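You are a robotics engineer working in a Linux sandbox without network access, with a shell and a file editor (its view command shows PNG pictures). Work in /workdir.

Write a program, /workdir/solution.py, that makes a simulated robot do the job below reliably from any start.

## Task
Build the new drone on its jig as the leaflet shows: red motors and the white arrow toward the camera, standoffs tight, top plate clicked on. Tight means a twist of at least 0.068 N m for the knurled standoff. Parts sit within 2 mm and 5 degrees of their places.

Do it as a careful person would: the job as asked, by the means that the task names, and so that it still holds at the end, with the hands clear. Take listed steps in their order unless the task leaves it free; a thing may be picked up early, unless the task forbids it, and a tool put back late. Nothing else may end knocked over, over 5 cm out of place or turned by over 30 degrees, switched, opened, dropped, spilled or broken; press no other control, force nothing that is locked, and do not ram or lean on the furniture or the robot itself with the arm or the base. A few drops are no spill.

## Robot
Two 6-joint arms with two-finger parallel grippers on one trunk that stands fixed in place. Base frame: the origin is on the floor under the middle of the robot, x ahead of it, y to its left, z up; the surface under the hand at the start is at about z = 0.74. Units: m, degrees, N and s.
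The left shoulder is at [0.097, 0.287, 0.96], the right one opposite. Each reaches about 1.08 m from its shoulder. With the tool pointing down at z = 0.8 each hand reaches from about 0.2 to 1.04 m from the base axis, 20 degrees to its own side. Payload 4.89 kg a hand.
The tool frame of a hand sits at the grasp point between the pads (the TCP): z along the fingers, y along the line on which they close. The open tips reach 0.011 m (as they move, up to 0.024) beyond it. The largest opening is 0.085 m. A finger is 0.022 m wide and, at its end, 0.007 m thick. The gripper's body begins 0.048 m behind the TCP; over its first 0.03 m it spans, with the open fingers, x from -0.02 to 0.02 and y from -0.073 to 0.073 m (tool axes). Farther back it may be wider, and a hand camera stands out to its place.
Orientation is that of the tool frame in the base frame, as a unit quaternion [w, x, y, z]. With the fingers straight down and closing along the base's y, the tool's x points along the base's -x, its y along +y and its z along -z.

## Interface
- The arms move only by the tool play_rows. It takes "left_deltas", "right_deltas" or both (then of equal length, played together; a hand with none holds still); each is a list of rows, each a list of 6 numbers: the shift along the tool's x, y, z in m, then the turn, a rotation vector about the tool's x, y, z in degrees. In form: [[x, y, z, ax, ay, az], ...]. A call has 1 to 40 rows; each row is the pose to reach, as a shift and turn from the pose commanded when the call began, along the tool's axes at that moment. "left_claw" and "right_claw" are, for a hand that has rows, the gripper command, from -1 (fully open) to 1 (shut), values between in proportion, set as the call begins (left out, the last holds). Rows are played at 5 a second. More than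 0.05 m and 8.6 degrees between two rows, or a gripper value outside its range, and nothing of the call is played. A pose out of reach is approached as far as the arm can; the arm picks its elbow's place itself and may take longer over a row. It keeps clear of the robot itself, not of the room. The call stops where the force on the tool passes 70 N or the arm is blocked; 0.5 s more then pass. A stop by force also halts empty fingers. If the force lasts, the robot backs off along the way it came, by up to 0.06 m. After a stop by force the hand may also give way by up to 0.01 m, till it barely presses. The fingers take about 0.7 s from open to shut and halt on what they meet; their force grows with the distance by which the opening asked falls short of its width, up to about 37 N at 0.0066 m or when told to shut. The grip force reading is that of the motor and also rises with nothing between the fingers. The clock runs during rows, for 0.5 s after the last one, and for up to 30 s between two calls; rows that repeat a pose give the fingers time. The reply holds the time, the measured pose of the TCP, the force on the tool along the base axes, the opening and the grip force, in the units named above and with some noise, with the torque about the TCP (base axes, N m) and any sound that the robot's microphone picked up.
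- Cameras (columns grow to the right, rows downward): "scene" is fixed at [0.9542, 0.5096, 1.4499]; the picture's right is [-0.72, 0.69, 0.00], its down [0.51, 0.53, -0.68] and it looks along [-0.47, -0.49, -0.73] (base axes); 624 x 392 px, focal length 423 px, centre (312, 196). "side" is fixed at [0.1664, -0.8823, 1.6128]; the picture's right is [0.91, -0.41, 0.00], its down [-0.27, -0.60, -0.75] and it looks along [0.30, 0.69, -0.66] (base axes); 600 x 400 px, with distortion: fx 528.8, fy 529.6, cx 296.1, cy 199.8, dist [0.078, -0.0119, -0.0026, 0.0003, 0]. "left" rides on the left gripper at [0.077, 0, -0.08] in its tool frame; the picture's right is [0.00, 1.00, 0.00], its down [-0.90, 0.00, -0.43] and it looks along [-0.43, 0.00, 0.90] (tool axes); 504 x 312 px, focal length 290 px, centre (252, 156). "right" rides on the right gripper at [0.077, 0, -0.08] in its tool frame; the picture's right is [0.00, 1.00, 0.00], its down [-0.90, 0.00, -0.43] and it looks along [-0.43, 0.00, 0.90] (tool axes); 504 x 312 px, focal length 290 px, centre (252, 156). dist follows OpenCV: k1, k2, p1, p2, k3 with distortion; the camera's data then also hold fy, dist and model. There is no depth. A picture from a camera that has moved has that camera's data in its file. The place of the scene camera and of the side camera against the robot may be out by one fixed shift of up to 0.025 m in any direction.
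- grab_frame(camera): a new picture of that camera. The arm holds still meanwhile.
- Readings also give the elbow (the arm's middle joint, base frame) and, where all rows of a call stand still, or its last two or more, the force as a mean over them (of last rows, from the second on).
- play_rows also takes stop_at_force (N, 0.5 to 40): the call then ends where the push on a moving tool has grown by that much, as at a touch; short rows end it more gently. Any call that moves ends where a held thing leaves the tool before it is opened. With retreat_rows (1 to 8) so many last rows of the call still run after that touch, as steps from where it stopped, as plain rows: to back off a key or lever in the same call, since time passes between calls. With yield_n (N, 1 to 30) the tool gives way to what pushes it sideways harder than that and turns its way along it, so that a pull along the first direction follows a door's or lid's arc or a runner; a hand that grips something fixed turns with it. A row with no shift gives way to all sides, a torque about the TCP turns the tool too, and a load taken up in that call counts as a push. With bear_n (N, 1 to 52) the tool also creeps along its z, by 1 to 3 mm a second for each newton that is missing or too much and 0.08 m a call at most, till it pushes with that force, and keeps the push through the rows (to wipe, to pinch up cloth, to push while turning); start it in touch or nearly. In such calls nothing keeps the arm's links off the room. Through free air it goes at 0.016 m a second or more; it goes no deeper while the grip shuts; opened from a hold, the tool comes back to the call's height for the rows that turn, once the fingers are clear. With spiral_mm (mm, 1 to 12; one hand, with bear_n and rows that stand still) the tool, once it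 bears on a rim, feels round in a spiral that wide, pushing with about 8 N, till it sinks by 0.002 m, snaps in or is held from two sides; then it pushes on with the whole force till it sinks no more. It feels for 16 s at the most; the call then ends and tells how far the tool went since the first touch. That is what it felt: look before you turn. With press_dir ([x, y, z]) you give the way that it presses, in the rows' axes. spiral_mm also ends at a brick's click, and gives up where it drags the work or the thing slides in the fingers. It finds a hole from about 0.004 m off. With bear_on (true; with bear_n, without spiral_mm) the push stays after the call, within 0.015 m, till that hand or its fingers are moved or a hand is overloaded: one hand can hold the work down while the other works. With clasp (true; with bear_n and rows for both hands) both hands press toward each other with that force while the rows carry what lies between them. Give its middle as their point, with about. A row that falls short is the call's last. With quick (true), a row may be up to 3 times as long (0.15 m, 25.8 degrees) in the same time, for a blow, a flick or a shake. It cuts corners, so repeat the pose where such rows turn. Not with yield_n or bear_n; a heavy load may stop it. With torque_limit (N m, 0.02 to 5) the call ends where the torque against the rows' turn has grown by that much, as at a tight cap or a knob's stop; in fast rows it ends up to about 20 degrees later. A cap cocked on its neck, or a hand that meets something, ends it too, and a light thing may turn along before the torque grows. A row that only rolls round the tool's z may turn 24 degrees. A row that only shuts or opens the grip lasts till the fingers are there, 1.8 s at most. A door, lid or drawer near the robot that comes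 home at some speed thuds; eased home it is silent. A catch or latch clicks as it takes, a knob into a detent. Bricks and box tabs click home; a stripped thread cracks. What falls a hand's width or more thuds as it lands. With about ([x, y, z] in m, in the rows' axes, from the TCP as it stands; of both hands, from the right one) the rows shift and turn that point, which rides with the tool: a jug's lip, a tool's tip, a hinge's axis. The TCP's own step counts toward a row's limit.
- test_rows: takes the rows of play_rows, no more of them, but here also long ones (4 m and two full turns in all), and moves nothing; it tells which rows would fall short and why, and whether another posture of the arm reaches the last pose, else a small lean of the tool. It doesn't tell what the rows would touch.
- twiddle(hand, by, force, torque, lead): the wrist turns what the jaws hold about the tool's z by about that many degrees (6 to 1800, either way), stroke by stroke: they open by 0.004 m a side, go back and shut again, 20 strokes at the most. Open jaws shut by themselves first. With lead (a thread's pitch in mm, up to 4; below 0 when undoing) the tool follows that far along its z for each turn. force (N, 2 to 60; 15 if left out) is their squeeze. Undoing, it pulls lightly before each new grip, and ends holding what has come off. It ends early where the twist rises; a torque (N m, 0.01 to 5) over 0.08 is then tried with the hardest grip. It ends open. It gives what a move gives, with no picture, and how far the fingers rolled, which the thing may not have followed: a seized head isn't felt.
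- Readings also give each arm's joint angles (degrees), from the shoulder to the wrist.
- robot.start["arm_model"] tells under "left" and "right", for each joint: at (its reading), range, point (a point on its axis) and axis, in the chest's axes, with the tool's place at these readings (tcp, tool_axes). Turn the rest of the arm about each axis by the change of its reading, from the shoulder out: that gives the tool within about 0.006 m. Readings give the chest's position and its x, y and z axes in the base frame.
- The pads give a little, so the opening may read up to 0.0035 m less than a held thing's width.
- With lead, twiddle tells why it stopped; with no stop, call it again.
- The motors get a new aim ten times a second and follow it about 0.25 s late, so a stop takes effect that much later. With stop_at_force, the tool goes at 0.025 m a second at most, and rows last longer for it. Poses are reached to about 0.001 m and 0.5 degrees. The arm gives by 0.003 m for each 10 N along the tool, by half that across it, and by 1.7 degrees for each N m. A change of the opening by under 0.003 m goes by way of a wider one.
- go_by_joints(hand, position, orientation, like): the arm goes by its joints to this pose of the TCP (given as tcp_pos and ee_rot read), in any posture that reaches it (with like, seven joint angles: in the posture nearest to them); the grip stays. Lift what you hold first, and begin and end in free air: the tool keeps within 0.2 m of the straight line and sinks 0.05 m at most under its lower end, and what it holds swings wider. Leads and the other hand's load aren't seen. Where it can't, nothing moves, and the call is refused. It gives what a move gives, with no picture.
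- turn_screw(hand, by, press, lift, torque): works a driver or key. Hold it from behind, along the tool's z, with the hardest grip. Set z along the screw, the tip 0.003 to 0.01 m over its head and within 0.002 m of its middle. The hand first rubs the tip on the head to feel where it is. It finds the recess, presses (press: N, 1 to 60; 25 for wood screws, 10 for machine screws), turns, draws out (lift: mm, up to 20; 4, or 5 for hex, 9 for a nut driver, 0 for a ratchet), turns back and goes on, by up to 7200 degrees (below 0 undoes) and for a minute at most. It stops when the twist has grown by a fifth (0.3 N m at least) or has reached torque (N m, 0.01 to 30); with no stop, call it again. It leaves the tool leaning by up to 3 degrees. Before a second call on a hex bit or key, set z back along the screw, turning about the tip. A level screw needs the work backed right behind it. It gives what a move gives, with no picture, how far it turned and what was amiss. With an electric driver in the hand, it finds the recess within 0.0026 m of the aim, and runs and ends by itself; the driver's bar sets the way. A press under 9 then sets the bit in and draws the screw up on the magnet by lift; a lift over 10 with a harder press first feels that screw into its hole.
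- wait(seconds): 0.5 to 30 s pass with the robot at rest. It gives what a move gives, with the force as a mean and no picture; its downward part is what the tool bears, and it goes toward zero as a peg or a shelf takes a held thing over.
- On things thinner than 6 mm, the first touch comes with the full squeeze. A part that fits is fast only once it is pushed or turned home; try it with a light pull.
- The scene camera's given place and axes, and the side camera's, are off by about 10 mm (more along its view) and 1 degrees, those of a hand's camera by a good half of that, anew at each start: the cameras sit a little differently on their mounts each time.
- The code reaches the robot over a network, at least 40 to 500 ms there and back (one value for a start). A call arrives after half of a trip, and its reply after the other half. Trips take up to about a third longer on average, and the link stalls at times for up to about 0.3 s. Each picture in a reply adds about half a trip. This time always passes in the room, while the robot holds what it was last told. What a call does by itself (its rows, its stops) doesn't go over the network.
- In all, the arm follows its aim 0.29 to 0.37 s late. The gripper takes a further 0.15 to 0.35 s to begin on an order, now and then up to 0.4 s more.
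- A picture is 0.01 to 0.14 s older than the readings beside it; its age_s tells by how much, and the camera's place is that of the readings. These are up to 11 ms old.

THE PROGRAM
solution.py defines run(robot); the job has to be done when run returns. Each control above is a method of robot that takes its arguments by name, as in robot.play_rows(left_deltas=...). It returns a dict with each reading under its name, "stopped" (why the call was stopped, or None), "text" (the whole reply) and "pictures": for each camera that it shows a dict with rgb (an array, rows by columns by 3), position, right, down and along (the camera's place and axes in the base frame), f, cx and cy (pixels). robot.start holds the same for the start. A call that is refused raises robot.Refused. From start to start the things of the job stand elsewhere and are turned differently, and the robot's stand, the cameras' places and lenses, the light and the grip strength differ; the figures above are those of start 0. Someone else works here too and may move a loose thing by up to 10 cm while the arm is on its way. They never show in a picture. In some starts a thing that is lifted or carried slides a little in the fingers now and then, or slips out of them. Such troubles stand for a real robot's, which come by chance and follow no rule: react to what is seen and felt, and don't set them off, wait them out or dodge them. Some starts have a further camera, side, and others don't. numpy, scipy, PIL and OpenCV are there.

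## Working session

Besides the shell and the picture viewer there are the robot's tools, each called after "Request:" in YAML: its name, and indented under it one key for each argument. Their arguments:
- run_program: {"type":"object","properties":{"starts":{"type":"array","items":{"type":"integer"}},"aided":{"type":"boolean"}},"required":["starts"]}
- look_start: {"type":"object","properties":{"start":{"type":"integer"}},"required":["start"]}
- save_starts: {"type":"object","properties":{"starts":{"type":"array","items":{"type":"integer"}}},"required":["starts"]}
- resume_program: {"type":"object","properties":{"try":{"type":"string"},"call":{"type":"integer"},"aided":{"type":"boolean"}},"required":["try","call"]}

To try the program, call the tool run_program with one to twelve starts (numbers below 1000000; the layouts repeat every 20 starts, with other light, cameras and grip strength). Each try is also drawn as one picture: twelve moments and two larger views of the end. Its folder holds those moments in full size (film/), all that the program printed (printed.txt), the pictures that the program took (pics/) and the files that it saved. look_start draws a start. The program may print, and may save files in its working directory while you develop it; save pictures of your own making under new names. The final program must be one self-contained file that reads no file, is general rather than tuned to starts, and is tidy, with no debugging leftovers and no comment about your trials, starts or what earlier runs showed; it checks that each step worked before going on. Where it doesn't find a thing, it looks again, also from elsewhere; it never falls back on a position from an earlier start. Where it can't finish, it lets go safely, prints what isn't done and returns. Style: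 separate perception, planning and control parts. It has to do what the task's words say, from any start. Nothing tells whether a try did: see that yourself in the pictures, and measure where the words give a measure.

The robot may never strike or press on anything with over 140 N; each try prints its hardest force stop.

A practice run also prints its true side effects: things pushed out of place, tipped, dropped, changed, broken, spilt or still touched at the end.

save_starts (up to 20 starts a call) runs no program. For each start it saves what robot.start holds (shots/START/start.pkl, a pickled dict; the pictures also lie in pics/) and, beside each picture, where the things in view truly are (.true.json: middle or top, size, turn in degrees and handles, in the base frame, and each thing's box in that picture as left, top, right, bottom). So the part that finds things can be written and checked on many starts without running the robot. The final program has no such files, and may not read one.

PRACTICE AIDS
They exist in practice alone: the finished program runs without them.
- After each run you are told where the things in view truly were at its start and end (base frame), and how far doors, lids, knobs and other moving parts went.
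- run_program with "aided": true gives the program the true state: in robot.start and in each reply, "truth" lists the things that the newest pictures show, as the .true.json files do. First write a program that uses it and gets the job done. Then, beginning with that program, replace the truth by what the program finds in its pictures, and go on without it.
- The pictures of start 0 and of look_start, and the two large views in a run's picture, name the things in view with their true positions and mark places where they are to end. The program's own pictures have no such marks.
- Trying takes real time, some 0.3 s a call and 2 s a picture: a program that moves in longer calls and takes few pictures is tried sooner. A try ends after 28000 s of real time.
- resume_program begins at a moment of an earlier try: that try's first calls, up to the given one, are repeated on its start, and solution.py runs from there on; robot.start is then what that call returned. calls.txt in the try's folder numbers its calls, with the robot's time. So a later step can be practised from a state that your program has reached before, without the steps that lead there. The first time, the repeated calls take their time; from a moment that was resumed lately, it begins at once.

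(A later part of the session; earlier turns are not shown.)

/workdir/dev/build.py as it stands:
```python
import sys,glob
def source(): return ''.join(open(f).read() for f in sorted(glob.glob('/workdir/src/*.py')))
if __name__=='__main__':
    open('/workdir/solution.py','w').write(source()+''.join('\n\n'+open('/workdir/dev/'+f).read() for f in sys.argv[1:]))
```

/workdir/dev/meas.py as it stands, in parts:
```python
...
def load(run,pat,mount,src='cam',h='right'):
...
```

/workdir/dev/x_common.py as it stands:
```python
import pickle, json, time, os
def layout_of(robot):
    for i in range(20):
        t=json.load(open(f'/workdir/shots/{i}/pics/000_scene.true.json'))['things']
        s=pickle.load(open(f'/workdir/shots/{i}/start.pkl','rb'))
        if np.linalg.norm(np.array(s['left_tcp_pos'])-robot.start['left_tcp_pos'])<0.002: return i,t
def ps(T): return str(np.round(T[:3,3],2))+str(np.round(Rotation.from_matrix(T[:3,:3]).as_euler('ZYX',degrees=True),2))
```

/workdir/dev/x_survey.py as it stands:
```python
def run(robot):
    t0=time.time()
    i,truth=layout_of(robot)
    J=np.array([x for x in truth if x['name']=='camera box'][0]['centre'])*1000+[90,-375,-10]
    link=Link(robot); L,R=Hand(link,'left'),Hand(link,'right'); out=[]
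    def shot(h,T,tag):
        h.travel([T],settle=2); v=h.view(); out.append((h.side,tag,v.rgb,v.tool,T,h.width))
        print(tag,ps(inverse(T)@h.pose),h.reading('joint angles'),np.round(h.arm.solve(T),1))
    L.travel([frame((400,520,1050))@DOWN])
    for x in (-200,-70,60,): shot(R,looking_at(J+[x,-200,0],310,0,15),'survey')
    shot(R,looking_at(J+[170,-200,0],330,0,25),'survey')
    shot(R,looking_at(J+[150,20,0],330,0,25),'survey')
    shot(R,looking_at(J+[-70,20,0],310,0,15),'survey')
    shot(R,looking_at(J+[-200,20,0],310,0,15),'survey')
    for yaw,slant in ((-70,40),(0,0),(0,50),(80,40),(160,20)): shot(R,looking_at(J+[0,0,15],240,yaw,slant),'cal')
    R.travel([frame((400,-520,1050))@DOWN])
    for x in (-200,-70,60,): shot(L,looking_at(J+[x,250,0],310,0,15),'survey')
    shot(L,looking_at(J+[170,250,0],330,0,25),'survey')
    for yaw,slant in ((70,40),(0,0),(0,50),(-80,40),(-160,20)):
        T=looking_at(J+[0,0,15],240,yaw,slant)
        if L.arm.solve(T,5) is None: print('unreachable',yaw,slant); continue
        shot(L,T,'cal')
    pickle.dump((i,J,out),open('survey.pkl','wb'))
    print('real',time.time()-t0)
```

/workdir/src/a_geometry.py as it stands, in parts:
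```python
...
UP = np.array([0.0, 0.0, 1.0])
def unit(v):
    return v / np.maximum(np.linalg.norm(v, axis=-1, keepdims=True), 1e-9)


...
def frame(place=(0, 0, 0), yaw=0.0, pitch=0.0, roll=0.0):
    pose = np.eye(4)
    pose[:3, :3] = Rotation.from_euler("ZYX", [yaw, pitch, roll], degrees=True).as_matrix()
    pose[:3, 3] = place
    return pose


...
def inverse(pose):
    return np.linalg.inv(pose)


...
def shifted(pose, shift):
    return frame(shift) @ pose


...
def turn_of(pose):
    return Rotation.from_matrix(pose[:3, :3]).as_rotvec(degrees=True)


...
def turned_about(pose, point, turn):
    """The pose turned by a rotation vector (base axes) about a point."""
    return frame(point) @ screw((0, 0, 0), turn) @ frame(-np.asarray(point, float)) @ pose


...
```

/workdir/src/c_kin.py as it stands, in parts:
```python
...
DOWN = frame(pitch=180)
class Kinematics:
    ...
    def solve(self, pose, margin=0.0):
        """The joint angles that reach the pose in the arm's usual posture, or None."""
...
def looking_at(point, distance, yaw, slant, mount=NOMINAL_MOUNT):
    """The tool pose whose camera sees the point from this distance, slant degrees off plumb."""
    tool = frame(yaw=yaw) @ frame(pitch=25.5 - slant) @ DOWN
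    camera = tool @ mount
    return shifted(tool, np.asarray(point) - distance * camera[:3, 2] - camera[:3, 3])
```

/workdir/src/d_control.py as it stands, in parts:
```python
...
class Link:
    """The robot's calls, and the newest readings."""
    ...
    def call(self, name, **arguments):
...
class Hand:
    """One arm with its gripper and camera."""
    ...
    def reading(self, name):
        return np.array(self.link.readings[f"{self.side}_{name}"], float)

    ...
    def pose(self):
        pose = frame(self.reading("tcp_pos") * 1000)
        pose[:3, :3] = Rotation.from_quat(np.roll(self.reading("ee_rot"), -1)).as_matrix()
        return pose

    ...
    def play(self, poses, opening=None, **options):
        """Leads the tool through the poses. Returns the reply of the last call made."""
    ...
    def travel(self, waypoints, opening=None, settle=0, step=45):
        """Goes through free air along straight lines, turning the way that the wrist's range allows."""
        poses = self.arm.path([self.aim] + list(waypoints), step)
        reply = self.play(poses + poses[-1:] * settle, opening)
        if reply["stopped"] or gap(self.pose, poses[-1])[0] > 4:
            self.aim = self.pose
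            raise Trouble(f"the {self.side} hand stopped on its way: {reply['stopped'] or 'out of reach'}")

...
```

```bash
cd /workdir; cat runs/006_start0/log.txt; head -5 runs/006_start0/calls.txt | cut -c1-400
```

```text
arrive         t=3.0 [ 1.7 -0.8  1. ] [-0.11  0.11 -0.  ] [-0.7 -0.3  0. ]
wait           t=4.2 [ 1.8 -0.9  0.8] [0. 0. 0.] [0.  0.1 0.3]
wait           t=5.3 [ 1.8 -0.9  0.8] [0. 0. 0.] [-0.3  0.1  0. ]
wait           t=6.4 [ 1.8 -0.9  0.8] [0. 0. 0.] [0.7 0.  0.5]
same           t=7.3 [ 1.8 -0.9  0.8] [0. 0. 0.] [ 0.2 -0.5  0.6]
same3          t=8.6 [ 1.8 -0.9  0.8] [0. 0. 0.] [ 0.1  0.1 -0.6]
ax0 0.2        t=9.7 [ 1.7 -0.6 -0.2] [0. 0. 0.] [ 0.6 -0.1 -0.3]
ax0 0.2        t=10.8 [ 1.4 -0.7 -0.2] [0. 0. 0.] [-0.4 -0.4  0.2]
ax0 0.2        t=11.9 [ 0.6 -0.   0.2] [0. 0. 0.] [-0.4  0.  -0.2]
ax0 0.5        t=13.0 [ 0.1 -0.1  0.1] [0. 0. 0.] [-0.7  0.  -0.5]
ax0 1.0        t=14.1 [ 0.3 -0.2 -0.1] [0. 0. 0.] [-0.2 -0.6  0.3]
ax0 3.0        t=15.2 [-0.4 -0.7  0.1] [0. 0. 0.] [ 0.3 -0.6 -0.9]
ax0 -0.2       t=16.3 [-0.2 -0.7  0.1] [0. 0. 0.] [ 0.4 -0.1  0.3]
ax0 -0.2       t=17.5 [-0.  -0.7  0.1] [0. 0. 0.] [ 0.  -0.7  0. ]
ax0 -0.2       t=18.6 [ 0.2 -0.7  0.1] [0. 0. 0.] [ 0.   0.  -0.3]
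ax0 -0.5       t=19.7 [ 0.1  0.2 -0.1] [0. 0. 0.] [ 0.1 -0.6 -0.7]
ax0 -1.0       t=20.8 [ 0.3 -1.   0.1] [0. 0. 0.] [0.2 1.  0. ]
ax0 -3.0       t=21.9 [-0.8 -0.1 -0.1] [0. 0. 0.] [0.  0.4 0.4]
ax1 0.2        t=23.0 [-0.8 -0.4 -0.1] [0. 0. 0.] [-0.2  0.4 -0.1]
ax1 0.2        t=24.1 [ 0.2  0.1 -0.1] [0. 0. 0.] [ 0.8 -0.3  0. ]
ax1 0.2        t=25.2 [ 0.2 -0.1 -0.1] [0. 0. 0.] [-0.3  0.3 -0.6]
ax1 0.5        t=26.4 [ 0.2 -0.6 -0.1] [0. 0. 0.] [-0.4 -0.2 -0.6]
ax1 1.0        t=27.5 [ 0.  -0.2 -0.2] [0. 0. 0.] [0.5 0.1 0.4]
ax1 3.0        t=28.6 [0.  0.1 0. ] [0. 0. 0.] [-0.9  0.2  0.8]
ax1 -0.2       t=29.7 [ 0.   0.1 -1.1] [0. 0. 0.] [ 0.2 -0.1 -0.1]
ax1 -0.2       t=30.8 [ 0.   0.3 -1.1] [0. 0. 0.] [-0.5  0.7  0.8]
ax1 -0.2       t=31.9 [ 0.   0.5 -1.1] [0. 0. 0.] [-0.4  0.1 -0.1]
ax1 -0.5       t=33.1 [ 0.2 -0.7 -1.1] [0. 0. 0.] [ 0.3  0.3 -0.4]
ax1 -1.0       t=34.2 [ 0.  -0.7 -0.7] [0. 0. 0.] [0.4 0.1 0.4]
ax1 -3.0       t=35.3 [1.  0.2 0.1] [0. 0. 0.] [ 0.1  0.6 -0.5]
ax2 0.2        t=36.4 [ 0.9  0.3 -0.1] [0. 0. 0.] [0.2 0.1 0. ]
ax2 0.2        t=37.5 [ 0.2 -0.7 -0.1] [0. 0. 0.] [0.4 0.  0.1]
ax2 0.2        t=38.6 [ 0.1 -0.6 -0.3] [0. 0. 0.] [-0.3  0.2  0.2]
ax2 0.5        t=39.7 [0.9 0.2 0.3] [0. 0. 0.] [ 0.2  0.6 -0.1]
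ax2 1.0        t=40.9 [ 0.4 -0.5  0.1] [0. 0. 0.] [0.3 0.2 0.3]
ax2 3.0        t=42.0 [ 0.1 -0.4 -1. ] [0. 0. 0.] [0.5 0.4 0.3]
ax2 -0.2       t=43.1 [ 0.2 -0.4 -0.8] [0. 0. 0.] [-0.6 -0.7 -0.4]
ax2 -0.2       t=44.2 [ 0.1 -0.4 -0.6] [0. 0. 0.] [ 0.2  1.3 -0.2]
ax2 -0.2       t=45.3 [ 0.1 -0.4 -0.4] [0. 0. 0.] [-0.3  0.5  0.3]
ax2 -0.5       t=46.4 [ 0.5 -0.5 -0.7] [0. 0. 0.] [ 0.1  0.4 -0.5]
ax2 -1.0       t=47.5 [ 0.5 -0.5  0.3] [0. 0. 0.] [ 0.3 -0.3 -0.1]
ax2 -3.0       t=48.6 [ 0.3 -0.6  0. ] [0. 0. 0.] [-0.2  0.2  0.3]
z -10.0        t=49.7 [-0.3  0.2 -0.7] [0. 0. 0.] [0.9 0.5 0.4]
z -10.0        t=50.8 [-0.1  0.4 -1.4] [0. 0. 0.] [ 0.3  0.8 -0.2]
z -10.0        t=51.9 [ 0.6  1.  -1.3] [0. 0. 0.] [-0.8 -0.1 -0.2]
z -10.0        t=53.0 [ 0.4  0.8 -1.2] [0. 0. 0.] [ 0.1  1.  -0.5]
z 10.0         t=54.1 [ 1.   0.1 -1. ] [0. 0. 0.] [ 0.2  0.3 -0.4]
z 10.0         t=55.2 [ 0.8  0.2 -0.5] [0. 0. 0.] [ 0.  -1.3 -0.2]
z 20.0         t=56.3 [0.9 0.  0.3] [0. 0. 0.] [ 0.1 -0.3 -0.7]
z -20.0        t=57.4 [ 0.2 -0.8 -0.4] [0. 0. 0.] [-0.7 -0.1  0.3]
z -20.0        t=58.5 [ 0.1 -0.6 -1.2] [0. 0. 0.] [-0.1  0.2  0.3]
z 40.0         t=59.6 [ 1.1  0.3 -1. ] [0. 0. 0.] [ 0.2  0.  -0.4]
yaw 1.0        t=60.8 [ 1.   0.3 -1.1] [ 0.    0.   -0.03] [-0.5  0.2 -0.1]
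yaw 2.0        t=61.9 [ 1.   0.3 -1.1] [ 0.    0.   -0.21] [1.2 0.4 0. ]
yaw 5.0        t=63.0 [ 0.8  0.4 -0.1] [ 0.    0.   -0.26] [ 0.5 -0.3 -0.1]
yaw -1.0       t=64.1 [0.8 0.4 0. ] [ 0.    0.   -0.22] [-0.3  0.   0. ]
yaw -2.0       t=65.2 [ 0.2 -0.4 -1.3] [ 0.    0.   -0.04] [ 0.3  0.7 -0.1]
yaw -5.0       t=66.3 [ 0.3 -0.4  0.1] [-0.    0.    0.11] [-1.2 -0.1  0.2]
yaw 20.0       t=67.9 [ 0.2 -0.2 -0.6] [ 0.    0.   -0.15] [ 0.4 -0.3 -0.4]
yaw -20.0      t=69.4 [ 0.3  0.1 -0.5] [ 0.    0.   -0.11] [ 0.3 -0.3  0.1]
away           t=71.3 [-2.   0.3 -0.8] [ 0.    0.   -0.23] [-0.2  0.3  0.4]
back           t=73.2 [ 0.1  1.1 -0.2] [ 0.    0.   -0.23] [0.  0.5 0.2]
wait           t=74.9 [ 0.2  0.9 -0.2] [ 0.    0.   -0.23] [ 0.1  0.  -1.1]
away           t=76.8 [-0.4 -0.3 -0.2] [ 0.    0.   -0.11] [-0.8  0.9  0.4]
back           t=78.7 [ 0.  -0.5 -1.2] [ 0.    0.   -0.23] [0.5 0.2 0.8]
wait           t=80.4 [ 0.1 -0.6 -1.2] [ 0.    0.   -0.23] [ 0.5 -0.1 -0.5]
away           t=82.3 [-0.1 -1.  -0.5] [ 0.    0.   -0.23] [ 0.5  0.2 -0.7]
back           t=84.2 [-0.5  1.6 -0.5] [ 0.    0.   -0.11] [0.1 0.  0. ]
wait           t=85.8 [-0.4  1.5 -0.5] [ 0.    0.   -0.11] [ 0.5 -0.3 -0.1]
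open 60 60.3 0.1 87.3
open 40 40.300000000000004 0.1 88.6
open 30 30.5 0.1 89.9
open 20 20.6 0.0 91.2
open 14 14.5 0.1 93.1
open 10 10.5 0.1 94.8
open 5 5.0 0.1 96.7
open 0 0.3 26.8 98.0
open 10 10.0 0.0 99.7
open 14 14.0 0.1 101.0
open 20 19.900000000000002 0.0 102.3
open 30 30.200000000000003 0.0 103.6
open 85 85.3 0.0 105.3
time: 105.3
left_tcp_pos: [0.3997, 0.5215, 1.0512]
left_ee_rot: [0.0, 0.0, 1.0, 0.0]
left_ft_force: [1.2, -0.1, 0.1]
left_mean force: [-0.2, 0.02, -0.01]
left_moment: [-0.04, 0.02, 0.04]
left_width: 0.0855
left_gripper_force: 0.3
left_joint angles: [-38.8, -22.0, 0.0, 120.9, 98.9, 90.0, -38.8]
left_elbow: [-0.0597, 0.3195, 1.3536]
right_tcp_pos: [0.6456, 0.0015, 0.8395]
right_ee_rot: [0.0, 0.001, 1.0, 0.0]
right_ft_force: [0.5, 0.5, 0.7]
right_mean force: [-0.04, -0.15, 0.1]
right_moment: [0.0, -0.02, 0.0]
right_width: 0.0853
right_gripper_force: 0.0
right_joint angles: [25.0, 40.1, 0.0, 81.1, 121.3, 90.0, 25.2]
right_elbow: [0.3054, -0.3001, 1.2857]
right joints allow a turn about the tool's z of: [150.0, -200.0]
chest position: [-0.0, -0.0001, 0.9599]
chest axes: [[1.0, 0.0, 0.0], [0.0, 1.0, 0.0], [0.0, 0.0, 1.0]]
1 1.5 s play_rows
2 3.0 s play_rows
3 4.2 s wait
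4 5.3 s wait
5 6.4 s wait
```

```bash
cd /workdir/dev; cat > x_small.py <<'EOF'
def run(robot):
    i,truth=layout_of(robot)
    J=np.array([x for x in truth if x['name']=='camera box'][0]['centre'])*1000+[90,-375,-10]
    link=Link(robot); L,R=Hand(link,'left'),Hand(link,'right')
    f=open('log.txt','w'); out=[]
    L.travel([frame((400,520,1050))@DOWN])
    T0=T=frame(J+[0,0,100],0)@DOWN
    R.travel([T],settle=3)
    rad=unit(np.r_[T[:2,3]-R.arm.points[0,:2],0]); tan=np.cross(UP,rad); B=np.array([rad,tan,UP])
    def rep(tag,h):
        c=B@(h.aim[:3,3]-T0[:3,3]); d=B@(h.pose[:3,3]-T0[:3,3]); a=B@turn_of(h.pose@inverse(T0))
        out.append((tag,h.aim,h.pose))
        print('%-6s'%tag,np.round(c,2),np.round(d,1),np.round(a,2),file=f,flush=True)
    for name,v in zip(('rad','tan','z'),B):
        for s in [0.2]*12+[-0.2]*12:
            T=shifted(T,v*s); R.play([T]); rep(name,R)
    for name,v in zip(('Rrad','Rtan'),B):
        for s in [0.05]*8+[-0.05]*8:
            T=turned_about(T,T[:3,3]+UP*250,v*s); R.play([T]); rep(name,R)
    p=link.call("grab_frame", camera='right')['pictures']['right']
    print({k:v for k,v in p.items() if k!='rgb'},file=f)
    print(link.readings['arm_model'] if 'arm_model' in link.readings else robot.start['arm_model']['right'],file=f)
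    pickle.dump(out,open('o.pkl','wb'))
EOF
python3 build.py x_common.py x_small.py
```

```text
(no output)
```

Request:
run_program:
  starts: [0]

```text
start 0: the program ran to its end; ended at 98 s after 107 calls; force stops 0; side effects: none; picture: runs/007_start0/film.png
truly, at the start (base frame, m): bottom plate middle [0.434, 0.285, 0.752], turned -16.0 degrees; red motor arm middle [0.624, -0.166, 0.76], turned 101.0 degrees; red motor arm middle [0.683, 0.153, 0.76], turned 46.0 degrees; blue motor arm middle [0.717, 0.3, 0.76], turned -50.0 degrees; blue motor arm middle [0.776, -0.182, 0.76], turned -106.0 degrees; clamp plate middle [0.493, -0.023, 0.752], turned -142.0 degrees; flight controller middle [0.477, -0.096, 0.745], turned 7.0 degrees; knurled standoff middle [0.528, -0.166, 0.752], turned 45.0 degrees; knurled standoff middle [0.436, 0.12, 0.752], turned 5.0 degrees; knurled standoff middle [0.55, 0.235, 0.755], turned 108.0 degrees; knurled standoff middle [0.643, 0.231, 0.752], turned -34.0 degrees; top plate middle [0.596, -0.296, 0.751], turned -24.0 degrees; camera box middle [0.556, 0.375, 0.75], turned -85.0 degrees; brown flat box right front ear middle [0.508, 0.493, 0.741], turned to -0.0 degrees (shut 90.0, open 0.0); brown flat box right side middle [0.605, 0.493, 0.741], turned to -0.0 degrees (shut 90.0, open 0.0); brown flat box front wall middle [0.509, 0.6, 0.741], turned to -0.0 degrees (shut 90.0, open 0.0)
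truly, at the end (base frame, m): bottom plate middle [0.434, 0.285, 0.752], turned -16.0 degrees; red motor arm middle [0.624, -0.166, 0.76], turned 101.0 degrees; red motor arm middle [0.683, 0.153, 0.76], turned 46.0 degrees; blue motor arm middle [0.717, 0.3, 0.76], turned -50.0 degrees; blue motor arm middle [0.776, -0.182, 0.76], turned -106.0 degrees; clamp plate middle [0.493, -0.023, 0.752], turned -142.0 degrees; flight controller middle [0.477, -0.096, 0.745], turned 7.0 degrees; knurled standoff middle [0.528, -0.166, 0.752], turned 45.0 degrees; knurled standoff middle [0.436, 0.12, 0.752], turned 5.0 degrees; knurled standoff middle [0.55, 0.235, 0.755], turned 108.0 degrees; knurled standoff middle [0.643, 0.231, 0.752], turned -34.0 degrees; top plate middle [0.596, -0.296, 0.751], turned -24.0 degrees; drone leaflet middle [0.922, 0.111, 0.873], turned -94.0 degrees; brown flat box inner wall middle [0.453, 0.6, 0.741], turned to -0.0 degrees (shut 90.0, open 0.0); brown flat box right front ear middle [0.508, 0.493, 0.741], turned to -0.0 degrees (shut 90.0, open 0.0); brown flat box wall top middle [0.481, 0.6, 0.741], turned to -0.0 degrees (shut 90.0, open 0.0)
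truly, parts that move: brown flat box right front ear turns from 90 (shut) to 0 (open) degrees: -0 at the start, -0 to -0 on the way, -0 at the end; brown flat box right side turns from 90 (shut) to 0 (open) degrees: -0 at the start, -0 to -0 on the way, -0 at the end; brown flat box front wall turns from 90 (shut) to 0 (open) degrees: -0 at the start, -0 to -0 on the way, -0 at the end; brown flat box inner wall turns from 90 (shut) to 0 (open) degrees: -0 at the start, -0 to -0 on the way, -0 at the end; brown flat box wall top turns from 90 (shut) to 0 (open) degrees: -0 at the start, -0 to -0 on the way, -0 at the end
```

```bash
cd /workdir; cat runs/007_start0/log.txt | tr -s ' '
```

```text
rad [ 0.2 -0. 0. ] [ 0.9 -1.8 0.7] [0. 0. 0.]
rad [ 0.4 -0. 0. ] [ 0.8 -0.7 -0.3] [0. 0. 0.]
rad [ 0.6 -0. 0. ] [ 0.7 -0.7 -0.2] [0. 0. 0.]
rad [ 0.8 -0. 0. ] [ 0.7 -0.7 -0.2] [0. 0. 0.]
rad [ 1. -0. 0.] [ 0.7 -0.7 -0.2] [0. 0. 0.]
rad [ 1.2 -0. 0. ] [ 0.7 -0.7 -0.2] [0. 0. 0.]
rad [ 1.4 -0. 0. ] [ 0.7 -0.7 -0.2] [0. 0. 0.]
rad [ 1.6 -0. 0. ] [ 0.7 -0.7 -0.2] [0. 0. 0.]
rad [ 1.8 -0. 0. ] [ 1.9 -0.5 -0.4] [0. 0. 0.]
rad [ 2. -0. 0.] [ 1.8 -0.6 -0.3] [0. 0. 0.]
rad [ 2.2 -0. 0. ] [ 1.9 -0.5 -0.3] [0. 0. 0.]
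rad [ 2.4 -0. 0. ] [ 2.6 -0.4 -0.3] [0. 0. 0.]
rad [ 2.2 -0. 0. ] [ 2.1 -0.5 -0.1] [0. 0. 0.]
rad [ 2. -0. 0.] [ 2. -0.5 -0.1] [0. 0. 0.]
rad [ 1.8 -0. 0. ] [ 2. -0.5 -0.1] [0. 0. 0.]
rad [ 1.6 -0. 0. ] [ 2. -0.5 -0.1] [0. 0. 0.]
rad [ 1.4 -0. 0. ] [ 2. -0.5 -0.1] [0. 0. 0.]
rad [ 1.2 -0. 0. ] [ 2. -0.5 -0.1] [0. 0. 0.]
rad [ 1. -0. 0.] [ 0.9 0.4 -0.2] [0. 0. 0.]
rad [ 0.8 -0. 0. ] [ 0.9 0.4 -0.2] [0. 0. 0.]
rad [ 0.6 -0. 0. ] [ 0.9 0.4 -0.2] [0. 0. 0.]
rad [ 0.4 -0. 0. ] [ 0.9 0.4 -0.2] [0. 0. 0.]
rad [ 0.2 -0. 0. ] [ 0.9 0.4 -0.2] [0. 0. 0.]
rad [0. 0. 0.] [-0.3 -0. -0.2] [0. 0. 0.]
tan [0. 0.2 0. ] [-0.4 0. -0.1] [0. 0. 0.]
tan [0. 0.4 0. ] [ 0.6 0.2 -0.2] [0. 0. 0.]
tan [0. 0.6 0. ] [ 0.7 0.1 -0.2] [0. 0. 0.]
tan [0. 0.8 0. ] [ 0.7 1.1 -0.2] [0. 0. 0.]
tan [0. 1. 0.] [ 0.6 1. -0.1] [0. 0. 0.]
tan [0. 1.2 0. ] [ 0.6 1. -0.1] [0. 0. 0.]
tan [0. 1.4 0. ] [ 0.6 1. -0.1] [0. 0. 0.]
tan [0. 1.6 0. ] [ 0.6 1. -0.2] [0. 0. 0.]
tan [0. 1.8 0. ] [ 0.6 1. -0.1] [0. 0. 0.]
tan [0. 2. 0.] [0.5 2.2 0.1] [0. 0. 0.]
tan [0. 2.2 0. ] [0.4 2.1 0.1] [0. 0. 0.]
tan [0. 2.4 0. ] [0.4 2.1 0.1] [0. 0. 0.]
tan [0. 2.2 0. ] [0.4 2.1 0.1] [0. 0. 0.]
tan [0. 2. 0.] [0.4 2.1 0.1] [0. 0. 0.]
tan [0. 1.8 0. ] [0.4 2.1 0.1] [0. 0. 0.]
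tan [0. 1.6 0. ] [ 0.3 2.3 -1.1] [0. 0. 0.]
tan [0. 1.4 0. ] [ 0.3 2.3 -1.1] [0. 0. 0.]
tan [0. 1.2 0. ] [ 0.3 2.3 -1.1] [0. 0. 0.]
tan [0. 1. 0.] [ 0.6 1.2 -1. ] [0. 0. 0.]
tan [0. 0.8 0. ] [0.9 0.2 0. ] [0. 0. 0.]
tan [0. 0.6 0. ] [0.9 0.2 0. ] [0. 0. 0.]
tan [0. 0.4 0. ] [-0.2 -0.2 -0.1] [0. 0. 0.]
tan [0. 0.2 0. ] [-0.3 -0.2 -0.1] [0. 0. 0.]
tan [0. 0. 0.] [-0.3 -0.2 -0.1] [0. 0. 0.]
z [0. 0. 0.2] [-0.3 -0.2 -0.1] [0. 0. 0.]
z [0. 0. 0.4] [-0.3 -0.2 -0.1] [0. 0. 0.]
z [0. 0. 0.6] [-0.3 -0.2 -0.1] [0. 0. 0.]
z [0. 0. 0.8] [-0.3 -0.2 -0.1] [0. 0. 0.]
z [0. 0. 1.] [-0.1 -0. 0.9] [0. 0. 0.]
z [0. 0. 1.2] [-0.1 -0. 0.9] [0. 0. 0.]
z [0. 0. 1.4] [-0.1 -0. 0.9] [0. 0. 0.]
z [0. 0. 1.6] [-0.3 -0. 1.9] [0. 0. 0.]
z [0. 0. 1.8] [-0.3 -0. 1.9] [0. 0. 0.]
z [0. 0. 2.] [-0.3 -0. 1.9] [0. 0. 0.]
z [0. 0. 2.2] [-0.3 -0. 1.9] [0. 0. 0.]
z [0. 0. 2.4] [-0.3 -0. 1.9] [0. 0. 0.]
z [0. 0. 2.2] [-1.1 -0.2 1.9] [0. 0. 0.]
z [0. 0. 2.] [-1.1 -0.2 2. ] [0. 0. 0.]
z [0. 0. 1.8] [0. 0. 1.9] [0. 0. 0.]
z [0. 0. 1.6] [ 0. -0.1 1.9] [0. 0. 0.]
z [0. 0. 1.4] [ 0.1 -0.1 1.9] [0. 0. 0.]
z [0. 0. 1.2] [-1. -0.3 1.1] [0. 0. 0.]
z [0. 0. 1.] [-1. -0.3 1.1] [0. 0. 0.]
z [0. 0. 0.8] [-1. -0.3 1.1] [0. 0. 0.]
z [0. 0. 0.6] [0. 0. 0.] [0. 0. 0.]
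z [0. 0. 0.4] [0. 0. 0.1] [0. 0. 0.]
z [0. 0. 0.2] [0. 0. 0.1] [0. 0. 0.]
z [0. 0. 0.] [0. 0. 0.1] [0. 0. 0.]
Rrad [-0. 0.22 0. ] [0. 0. 0.1] [0. 0. 0.]
Rrad [0. 0.44 0. ] [1. 0.2 0.1] [0. 0. 0.]
Rrad [-0. 0.65 0. ] [1.1 0.1 0.1] [0. 0. 0.]
Rrad [0. 0.87 0. ] [-0. 1. 0.] [0. 0. 0.]
Rrad [-0. 1.09 0. ] [-0. 1. 0.] [0. 0. 0.]
Rrad [0. 1.31 0. ] [0.9 1.1 0. ] [0. 0. 0.]
Rrad [-0. 1.53 0. ] [0.6 1.9 0.2] [0.55 0.17 0. ]
Rrad [-0. 1.75 0. ] [0.7 2. 0.1] [0.55 0.17 0. ]
Rrad [-0. 1.53 0. ] [0.8 1.1 0.1] [0.55 0.17 0. ]
Rrad [-0. 1.31 0. ] [0.7 1.2 0.1] [0.55 0.17 0. ]
Rrad [-0. 1.09 0. ] [0.7 1.2 0.1] [0.55 0.17 0. ]
Rrad [-0. 0.87 0. ] [0.7 1.2 0.1] [0.55 0.17 0. ]
Rrad [-0. 0.65 0. ] [1. 0.2 0.1] [0. 0. 0.]
Rrad [-0. 0.44 0. ] [1. 0.2 0.1] [0. 0. 0.]
Rrad [-0. 0.22 0. ] [0. 0.2 0. ] [0. 0. 0.]
Rrad [-0. 0. 0.] [0. 0.4 0. ] [0. 0. 0.]
Rtan [-0.22 0. 0. ] [-0. 0.3 0. ] [0. 0. 0.]
Rtan [-0.44 -0. 0. ] [0. 0.4 0. ] [0. 0. 0.]
Rtan [-0.65 0. 0. ] [-0. 0.3 0. ] [0. 0. 0.]
Rtan [-0.87 0. 0. ] [0. 0.4 0. ] [0. 0. 0.]
Rtan [-1.09 0. 0. ] [-1.1 -0.1 -0.1] [0. 0. 0.]
Rtan [-1.31 -0. 0. ] [-1.1 -0.1 0. ] [0. 0. 0.]
Rtan [-1.53 0. 0. ] [-1.9 -0.4 -0.7] [-0.11 0.64 -0. ]
Rtan [-1.75 0. 0. ] [-1.8 -0.3 -0.8] [-0.17 0.55 -0. ]
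Rtan [-1.53 0. 0. ] [-0.8 -0.2 -0.9] [-0.17 0.55 -0. ]
Rtan [-1.31 0. 0. ] [-0.8 -0.2 -0.9] [-0.15 0.39 -0. ]
Rtan [-1.09 0. 0. ] [-0.8 -0.2 -0.9] [-0.15 0.39 -0. ]
Rtan [-0.87 0. 0. ] [-0.8 -0.2 -0.9] [-0.15 0.39 -0. ]
Rtan [-0.65 0. 0. ] [-0.8 -0.3 -0.8] [0. 0. 0.]
Rtan [-0.44 0. 0. ] [-0.9 -0.2 -0.8] [0. 0. 0.]
Rtan [-0.22 0. 0. ] [ 0.1 0.1 -0.8] [0. 0. 0.]
Rtan [-0. -0. 0.] [ 0.1 0.1 -0.8] [0. 0. 0.]
{'position': array([5.697e-01, 7.000e-04, 9.185e-01]), 'right': array([-0.0015, 1. , 0.0023]), 'down': array([9.024e-01, 3.000e-04, 4.309e-01]), 'along': array([ 0.4309, 0.0028, -0.9024]), 'f': 289.5, 'cx': 252.0, 'cy': 156.0, 'age_s': 0.04}
{'at': [23.37, 23.16, 0.0, 84.41, 107.57, 90.0, 23.37], 'range': [[-170.0, 170.0], [-95.0, 112.0], [0.0, 0.0], [2.0, 164.0], [-66.0, 273.0], [-170.0, 170.0], [-175.0, 175.0]], 'point': [[0.06, -0.42, 0.0], [0.0053, -0.2933, 0.0], [0.0053, -0.2933, 0.0], [0.2107, -0.3473, 0.3907], [0.5537, -0.199, 0.2724], [0.5033, -0.0824, 0.2724], [0.5951, -0.0428, 0.1724]], 'axis': [[0.0, 0.0, 1.0], [-0.3967, 0.918, 0.0], [0.0, 0.0, 0.0], [-0.3967, 0.918, 0.0], [0.3967, -0.918, 0.0], [-0.918, -0.3967, 0.0], [-0.0001, 0.0, -1.0]], 'slides': [False, False, False, False, False, False, False], 'tcp': [0.5951, -0.0428, 0.0303], 'tool_axes': [[-1.0, 0.0, 0.0001], [0.0, 1.0, 0.0], [-0.0001, 0.0, -1.0]]}
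```

```bash
cd /workdir/dev; cat > t1.py <<'EOF'
import pickle,numpy as np
from scipy.spatial.transform import Rotation
o=pickle.load(open('../runs/007_start0/o.pkl','rb'))
P=np.array([x[2][:3,3] for x in o]); A=np.array([x[1][:3,3] for x in o])
# lattice test
best=[]
for a in np.arange(0,180,1.):
    for s in np.arange(0.7,1.3,0.02):
        u=np.array([np.cos(np.radians(a)),np.sin(np.radians(a))])
        best.append((abs(np.exp(2j*np.pi*(P[:,:2]@u)/s).mean()),a,s))
best.sort(reverse=True); print(np.round(best[:3],2)); print(np.round([b for b in best if abs(b[1]-best[0][1])>30][:3],2))
print(np.unique(np.round(P,1),axis=0))
EOF
python3 t1.py; python3 - <<'EOF'
import pickle,numpy as np
for i in range(20):
    s=pickle.load(open(f'/workdir/shots/{i}/start.pkl','rb'))
    print(i,s['right_tcp_pos'],s['left_tcp_pos'],s['chest position'],s['right_ee_rot'])
EOF
```

```text
[[  0.77 139.     0.98]
 [  0.77 138.     0.98]
 [  0.77 139.     0.96]]
[[ 0.56 45.    0.94]
 [ 0.56 44.    0.94]
 [ 0.55 45.    0.96]]
[[ 6.447e+02 -1.400e+00  8.393e+02]
 [ 6.447e+02 -1.300e+00  8.392e+02]
 [ 6.449e+02  2.000e+00  8.389e+02]
 [ 6.451e+02  2.000e+00  8.401e+02]
 [ 6.451e+02  2.100e+00  8.401e+02]
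 [ 6.452e+02 -8.000e-01  8.419e+02]
 [ 6.452e+02 -8.000e-01  8.420e+02]
 [ 6.452e+02 -7.000e-01  8.399e+02]
 [ 6.452e+02 -7.000e-01  8.400e+02]
 [ 6.454e+02 -8.000e-01  8.411e+02]
 [ 6.454e+02 -7.000e-01  8.392e+02]
 [ 6.454e+02  8.000e-01  8.400e+02]
 [ 6.454e+02  1.900e+00  8.402e+02]
 [ 6.454e+02  2.000e+00  8.401e+02]
 [ 6.455e+02 -7.000e-01  8.392e+02]
 [ 6.455e+02 -6.000e-01  8.391e+02]
 [ 6.457e+02 -2.000e-01  8.399e+02]
 [ 6.458e+02 -2.000e-01  8.398e+02]
 [ 6.458e+02 -2.000e-01  8.419e+02]
 [ 6.458e+02  2.000e-01  8.400e+02]
 [ 6.458e+02  3.000e-01  8.400e+02]
 [ 6.458e+02  1.300e+00  8.390e+02]
 [ 6.459e+02 -3.000e-01  8.399e+02]
 [ 6.459e+02 -1.000e-01  8.409e+02]
 [ 6.459e+02  2.000e-01  8.400e+02]
 [ 6.459e+02  1.200e+00  8.398e+02]
 [ 6.459e+02  1.200e+00  8.399e+02]
 [ 6.459e+02  1.300e+00  8.398e+02]
 [ 6.459e+02  1.400e+00  8.401e+02]
 [ 6.460e+02 -3.000e-01  8.399e+02]
 [ 6.460e+02 -0.000e+00  8.400e+02]
 [ 6.460e+02 -0.000e+00  8.401e+02]
 [ 6.460e+02 -0.000e+00  8.419e+02]
 [ 6.460e+02  1.000e-01  8.392e+02]
 [ 6.460e+02  1.300e+00  8.401e+02]
 [ 6.461e+02 -1.000e-01  8.419e+02]
 [ 6.461e+02 -0.000e+00  8.419e+02]
 [ 6.461e+02  1.400e+00  8.400e+02]
 [ 6.464e+02  5.000e-01  8.398e+02]
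 [ 6.465e+02  5.000e-01  8.398e+02]
 [ 6.465e+02  8.000e-01  8.398e+02]
 [ 6.465e+02  9.000e-01  8.398e+02]
 [ 6.466e+02  7.000e-01  8.400e+02]
 [ 6.467e+02  7.000e-01  8.401e+02]
 [ 6.467e+02  8.000e-01  8.401e+02]
 [ 6.468e+02  7.000e-01  8.401e+02]
 [ 6.470e+02 -2.000e-01  8.398e+02]
 [ 6.470e+02 -1.000e-01  8.397e+02]
 [ 6.478e+02 -9.000e-01  8.407e+02]
 [ 6.478e+02  6.000e-01  8.397e+02]
 [ 6.478e+02  7.000e-01  8.396e+02]
 [ 6.478e+02  7.000e-01  8.397e+02]
 [ 6.479e+02  7.000e-01  8.399e+02]
 [ 6.479e+02  8.000e-01  8.399e+02]
 [ 6.480e+02  8.000e-01  8.399e+02]
 [ 6.484e+02  1.200e+00  8.397e+02]]
0 [0.595, -0.0428, 0.9907] [0.5024, 0.4045, 1.0441] [-0.0, -0.0001, 0.9599] [0.0, 0.0, 1.0, 0.0]
1 [0.5768, -0.2012, 1.0699] [0.687, 0.301, 1.0533] [-0.0003, 0.0, 0.96] [0.0, 0.0, 1.0, 0.0]
2 [0.6259, -0.2113, 1.0217] [0.5576, 0.3233, 1.0272] [-0.0001, 0.0, 0.96] [0.0, 0.0, 1.0, 0.0]
3 [0.6449, -0.0787, 0.9948] [0.516, 0.3261, 1.0003] [-0.0001, -0.0, 0.9598] [0.0, 0.0, 1.0, 0.0]
4 [0.5529, -0.0928, 1.0132] [0.5973, 0.3698, 1.0754] [0.0, 0.0, 0.9601] [0.0, 0.0, 1.0, 0.0]
5 [0.5952, -0.3732, 1.0921] [0.5496, 0.1103, 1.0813] [0.0001, 0.0002, 0.96] [0.001, -0.001, 1.0, -0.001]
6 [0.6262, -0.2945, 1.0059] [0.6774, 0.2259, 0.9868] [0.0, -0.0001, 0.96] [0.0, 0.0, 1.0, 0.0]
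7 [0.6708, -0.2648, 1.0637] [0.6619, 0.2993, 1.0037] [-0.0, -0.0, 0.9601] [0.0, 0.0, 1.0, 0.0]
8 [0.5605, -0.0101, 0.9907] [0.578, 0.5357, 1.0767] [-0.0, -0.0001, 0.9599] [0.0, 0.0, 1.0, 0.0]
9 [0.6339, -0.2554, 1.0008] [0.6448, 0.2698, 1.0394] [-0.0, -0.0, 0.9599] [0.0, 0.0, 1.0, 0.0]
10 [0.6295, -0.2005, 0.9956] [0.5919, 0.316, 1.0444] [0.0001, 0.0, 0.9601] [0.0, 0.0, 1.0, 0.0]
11 [0.5664, -0.2372, 1.0788] [0.6221, 0.2716, 1.0022] [0.0002, 0.0001, 0.9599] [0.0, 0.0, 1.0, 0.0]
12 [0.5308, -0.1803, 1.07] [0.6609, 0.2876, 1.0478] [0.0, 0.0001, 0.96] [0.0, 0.0, 1.0, 0.0]
13 [0.6942, -0.286, 1.0155] [0.5222, 0.2044, 1.0577] [-0.0001, -0.0002, 0.96] [0.0, 0.0, 1.0, 0.0]
14 [0.5475, -0.1198, 1.0477] [0.6637, 0.4203, 1.0748] [0.0, 0.0001, 0.9599] [0.0, 0.0, 1.0, 0.0]
15 [0.6644, -0.3079, 0.9943] [0.6537, 0.3274, 1.012] [-0.0, -0.0, 0.96] [0.0, 0.0, 1.0, 0.0]
16 [0.6639, -0.19, 1.0345] [0.6196, 0.399, 1.0454] [-0.0001, -0.0, 0.96] [0.0, 0.0, 1.0, 0.0]
17 [0.5403, -0.1491, 1.0474] [0.496, 0.3998, 1.0519] [-0.0, -0.0001, 0.96] [0.0, 0.0, 1.0, 0.0]
18 [0.6106, -0.2566, 1.0253] [0.5132, 0.3213, 1.0752] [-0.0001, -0.0001, 0.96] [0.0, 0.0, 1.0, 0.0]
19 [0.6414, -0.0828, 0.9952] [0.6171, 0.3456, 0.9877] [0.0002, -0.0, 0.9598] [0.0, 0.0, 1.0, 0.0]
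```

```bash
cd /workdir/dev
python3 - <<'EOF'
s=open('x_survey.py').read()
s=s.replace("        print(tag,ps(inverse(T)@h.pose),h.reading('joint angles'),np.round(h.arm.solve(T),1))\n","")
s=s.replace("    for x in (-200,-70,60,): shot(R","    shot(R,looking_at([600,-50,740],440,0,15),'first')\n    for x in (-200,-70,60,): shot(R",1)
s=s.replace("print('real',time.time()-t0)","pass")
open('x_survey.py','w').write(s)
EOF
python3 build.py x_common.py x_survey.py
```

```text
(no output)
```

Request:
run_program:
  starts: [4,5,6,7,8,9,10,11,12,13,14,15]

```text
start 4: the program ran to its end; ended at 65 s after 46 calls; force stops 0; side effects: none; picture: runs/008_start4/film.png
truly, at the start (base frame, m): bottom plate middle [0.441, 0.22, 0.763], turned -180.0 degrees; red motor arm middle [0.701, -0.186, 0.76], turned -79.0 degrees; red motor arm middle [0.644, 0.351, 0.76], turned 143.0 degrees; blue motor arm middle [0.543, 0.152, 0.76], turned -159.0 degrees; blue motor arm middle [0.722, -0.03, 0.76], turned -85.0 degrees; clamp plate middle [0.38, -0.055, 0.747], turned -123.0 degrees; flight controller middle [0.436, -0.184, 0.745], turned -154.0 degrees; knurled standoff middle [0.446, -0.111, 0.752], turned -109.0 degrees; knurled standoff middle [0.738, 0.058, 0.752], turned 93.0 degrees; knurled standoff middle [0.574, 0.277, 0.752], turned -24.0 degrees; knurled standoff middle [0.637, -0.268, 0.752], turned 103.0 degrees; top plate middle [0.538, -0.193, 0.751], turned -82.0 degrees; camera box middle [0.506, 0.375, 0.75], turned -85.0 degrees; brown flat box right side middle [0.555, 0.493, 0.741], turned to -0.0 degrees (shut 90.0, open 0.0); brown flat box right back ear middle [0.65, 0.493, 0.741], turned to 0.0 degrees (shut 90.0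, open 0.0); brown flat box right front ear middle [0.458, 0.493, 0.741], turned to -0.0 degrees (shut 90.0, open 0.0)
truly, at the end (base frame, m): bottom plate middle [0.441, 0.22, 0.763], turned -180.0 degrees; red motor arm middle [0.701, -0.186, 0.76], turned -79.0 degrees; red motor arm middle [0.644, 0.351, 0.76], turned 143.0 degrees; blue motor arm middle [0.543, 0.152, 0.76], turned -159.0 degrees; blue motor arm middle [0.722, -0.03, 0.76], turned -85.0 degrees; clamp plate middle [0.38, -0.055, 0.747], turned -123.0 degrees; flight controller middle [0.436, -0.184, 0.745], turned -154.0 degrees; knurled standoff middle [0.446, -0.111, 0.752], turned -109.0 degrees; knurled standoff middle [0.738, 0.058, 0.752], turned 93.0 degrees; knurled standoff middle [0.574, 0.277, 0.752], turned -24.0 degrees; knurled standoff middle [0.637, -0.268, 0.752], turned 103.0 degrees; top plate middle [0.538, -0.193, 0.751], turned -82.0 degrees; drone leaflet middle [0.88, 0.03, 0.873], turned -84.0 degrees; timer cover middle [0.666, -0.6, 0.777], turned -90.0 degrees; camera box middle [0.506, 0.375, 0.75], turned -85.0 degrees
truly, parts that move: brown flat box right side turns from 90 (shut) to 0 (open) degrees: -0 at the start, -0 to -0 on the way, -0 at the end; brown flat box right back ear turns from 90 (shut) to 0 (open) degrees: 0 at the start, 0 to 0 on the way, 0 at the end; brown flat box right front ear turns from 90 (shut) to 0 (open) degrees: -0 at the start, -0 to -0 on the way, -0 at the end; brown flat box inner wall turns from 90 (shut) to 0 (open) degrees: -0 at the start, -0 to -0 on the way, -0 at the end; brown flat box wall top turns from 90 (shut) to 0 (open) degrees: -0 at the start, -0 to -0 on the way, -0 at the end; brown flat box front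 wall turns from 90 (shut) to 0 (open) degrees: -0 at the start, -0 to -0 on the way, -0 at the end; brown flat box right lid wing turns from 90 (shut) to 0 (open) degrees: 0 at the start, 0 to 0 on the way, 0 at the end

start 5: the program ran to its end; ended at 82 s after 44 calls; force stops 0; side effects: none; picture: runs/008_start5/film.png
truly, at the start (base frame, m): bottom plate middle [0.553, 0.112, 0.762], turned 104.0 degrees; red motor arm middle [0.828, -0.321, 0.76], turned -98.0 degrees; red motor arm middle [0.774, 0.213, 0.76], turned 77.0 degrees; blue motor arm middle [0.745, 0.089, 0.76], turned -168.0 degrees; blue motor arm middle [0.527, -0.331, 0.76], turned -172.0 degrees; clamp plate middle [0.69, -0.212, 0.755], turned -61.0 degrees; flight controller middle [0.469, -0.436, 0.745], turned 43.0 degrees; knurled standoff middle [0.725, -0.279, 0.752], turned 74.0 degrees; knurled standoff middle [0.633, -0.308, 0.752], turned 51.0 degrees; knurled standoff middle [0.822, 0.006, 0.752], turned -164.0 degrees; knurled standoff middle [0.784, -0.099, 0.76], turned -118.0 degrees; top plate middle [0.644, -0.407, 0.751], turned -174.0 degrees; camera box middle [0.606, 0.225, 0.75], turned -85.0 degrees; brown flat box right front ear middle [0.558, 0.343, 0.741], turned to -0.0 degrees (shut 90.0, open 0.0); brown flat box right side middle [0.655, 0.343, 0.741], turned to -0.0 degrees (shut 90.0, open 0.0)
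truly, at the end (base frame, m): bottom plate middle [0.553, 0.112, 0.762], turned 104.0 degrees; red motor arm middle [0.828, -0.321, 0.76], turned -98.0 degrees; red motor arm middle [0.774, 0.213, 0.76], turned 77.0 degrees; blue motor arm middle [0.745, 0.089, 0.76], turned -168.0 degrees; blue motor arm middle [0.527, -0.331, 0.76], turned -172.0 degrees; clamp plate middle [0.69, -0.212, 0.755], turned -61.0 degrees; flight controller middle [0.469, -0.436, 0.745], turned 43.0 degrees; knurled standoff middle [0.725, -0.279, 0.752], turned 74.0 degrees; knurled standoff middle [0.633, -0.308, 0.752], turned 51.0 degrees; knurled standoff middle [0.822, 0.006, 0.752], turned -164.0 degrees; knurled standoff middle [0.784, -0.099, 0.76], turned -118.0 degrees; top plate middle [0.644, -0.407, 0.751], turned -174.0 degrees; drone leaflet middle [1.003, -0.165, 0.873], turned -83.0 degrees; camera box middle [0.606, 0.225, 0.75], turned -85.0 degrees
truly, parts that move: brown flat box right front ear turns from 90 (shut) to 0 (open) degrees: -0 at the start, -0 to -0 on the way, -0 at the end; brown flat box right side turns from 90 (shut) to 0 (open) degrees: -0 at the start, -0 to -0 on the way, -0 at the end; brown flat box inner wall turns from 90 (shut) to 0 (open) degrees: -0 at the start, -0 to -0 on the way, -0 at the end; brown flat box wall top turns from 90 (shut) to 0 (open) degrees: -0 at the start, -0 to -0 on the way, -0 at the end; brown flat box left front ear turns from 90 (shut) to 0 (open) degrees: -0 at the start, -0 to -0 on the way, -0 at the end; brown flat box front wall turns from 90 (shut) to 0 (open) degrees: -0 at the start, -0 to -0 on the way, -0 at the end; brown flat box right back ear turns from 90 (shut) to 0 (open) degrees: 0 at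 the start, 0 to 0 on the way, 0 at the end; brown flat box right lid wing turns from 90 (shut) to 0 (open) degrees: 0 at the start, 0 to 0 on the way, 0 at the end
unreachable 0 0

start 6: the program ran to its end; ended at 70 s after 44 calls; force stops 0; side effects: none; picture: runs/008_start6/film.png
truly, at the start (base frame, m): bottom plate middle [0.692, 0.045, 0.757], turned -176.0 degrees; red motor arm middle [0.706, -0.421, 0.76], turned 58.0 degrees; red motor arm middle [0.84, -0.079, 0.76], turned 57.0 degrees; blue motor arm middle [0.806, 0.198, 0.76], turned -84.0 degrees; blue motor arm middle [0.833, -0.323, 0.76], turned -94.0 degrees; clamp plate middle [0.729, -0.152, 0.755], turned 144.0 degrees; flight controller middle [0.712, -0.231, 0.745], turned 111.0 degrees; knurled standoff middle [0.534, -0.197, 0.752], turned -106.0 degrees; knurled standoff middle [0.562, -0.166, 0.752], turned 16.0 degrees; knurled standoff middle [0.583, -0.371, 0.752], turned -144.0 degrees; knurled standoff middle [0.563, -0.126, 0.752], turned -81.0 degrees; top plate middle [0.604, -0.283, 0.751], turned -167.0 degrees; camera box middle [0.606, 0.275, 0.75], turned -85.0 degrees; brown flat box right side middle [0.655, 0.393, 0.741], turned to -0.0 degrees (shut 90.0, open 0.0); brown flat box right back ear middle [0.75, 0.393, 0.741], turned to 0.0 degrees (shut 90.0, open 0.0); brown flat box right front ear middle [0.558, 0.393, 0.741], turned to -0.0 degrees (shut 90.0, open 0.0)
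truly, at the end (base frame, m): bottom plate middle [0.692, 0.045, 0.757], turned -176.0 degrees; red motor arm middle [0.706, -0.421, 0.76], turned 58.0 degrees; red motor arm middle [0.84, -0.079, 0.76], turned 57.0 degrees; blue motor arm middle [0.806, 0.198, 0.76], turned -84.0 degrees; blue motor arm middle [0.833, -0.323, 0.76], turned -94.0 degrees; clamp plate middle [0.729, -0.152, 0.755], turned 144.0 degrees; flight controller middle [0.712, -0.231, 0.745], turned 111.0 degrees; knurled standoff middle [0.534, -0.197, 0.752], turned -106.0 degrees; knurled standoff middle [0.562, -0.166, 0.752], turned 16.0 degrees; knurled standoff middle [0.583, -0.371, 0.752], turned -144.0 degrees; knurled standoff middle [0.563, -0.126, 0.752], turned -81.0 degrees; top plate middle [0.604, -0.283, 0.751], turned -167.0 degrees; drone leaflet middle [1.003, -0.09, 0.873], turned -91.0 degrees; camera box middle [0.606, 0.275, 0.75], turned -85.0 degrees
truly, parts that move: brown flat box right side turns from 90 (shut) to 0 (open) degrees: -0 at the start, -0 to -0 on the way, -0 at the end; brown flat box right back ear turns from 90 (shut) to 0 (open) degrees: 0 at the start, 0 to 0 on the way, 0 at the end; brown flat box right front ear turns from 90 (shut) to 0 (open) degrees: -0 at the start, -0 to -0 on the way, -0 at the end; brown flat box inner wall turns from 90 (shut) to 0 (open) degrees: -0 at the start, -0 to -0 on the way, -0 at the end; brown flat box wall top turns from 90 (shut) to 0 (open) degrees: -0 at the start, -0 to -0 on the way, -0 at the end; brown flat box front wall turns from 90 (shut) to 0 (open) degrees: -0 at the start, -0 to -0 on the way, -0 at the end; brown flat box left front ear turns from 90 (shut) to 0 (open) degrees: -0 at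 the start, -0 to -0 on the way, -0 at the end; brown flat box right lid wing turns from 90 (shut) to 0 (open) degrees: 0 at the start, 0 to 0 on the way, 0 at the end
unreachable 0 0

start 7: the program ran to its end; ended at 67 s after 46 calls; force stops 0; side effects: none; picture: runs/008_start7/film.png
truly, at the start (base frame, m): bottom plate middle [0.425, 0.289, 0.752], turned 13.0 degrees; red motor arm middle [0.645, -0.233, 0.76], turned -102.0 degrees; red motor arm middle [0.854, 0.267, 0.76], turned 137.0 degrees; blue motor arm middle [0.778, -0.039, 0.76], turned -74.0 degrees; blue motor arm middle [0.752, -0.221, 0.76], turned 88.0 degrees; clamp plate middle [0.623, -0.119, 0.753], turned 147.0 degrees; flight controller middle [0.579, -0.261, 0.745], turned 54.0 degrees; knurled standoff middle [0.694, 0.069, 0.76], turned -71.0 degrees; knurled standoff middle [0.539, 0.149, 0.752], turned 57.0 degrees; knurled standoff middle [0.687, 0.031, 0.76], turned -57.0 degrees; knurled standoff middle [0.632, 0.215, 0.752], turned -150.0 degrees; top plate middle [0.441, -0.196, 0.751], turned 108.0 degrees; camera box middle [0.556, 0.375, 0.75], turned -85.0 degrees; brown flat box right back ear middle [0.7, 0.493, 0.741], turned to 0.0 degrees (shut 90.0, open 0.0); brown flat box right side middle [0.605, 0.493, 0.741], turned to -0.0 degrees (shut 90.0, open 0.0); brown flat box right lid wing middle [0.796, 0.503, 0.741], turned to 0.0 degrees (shut 90.0, open 0.0)
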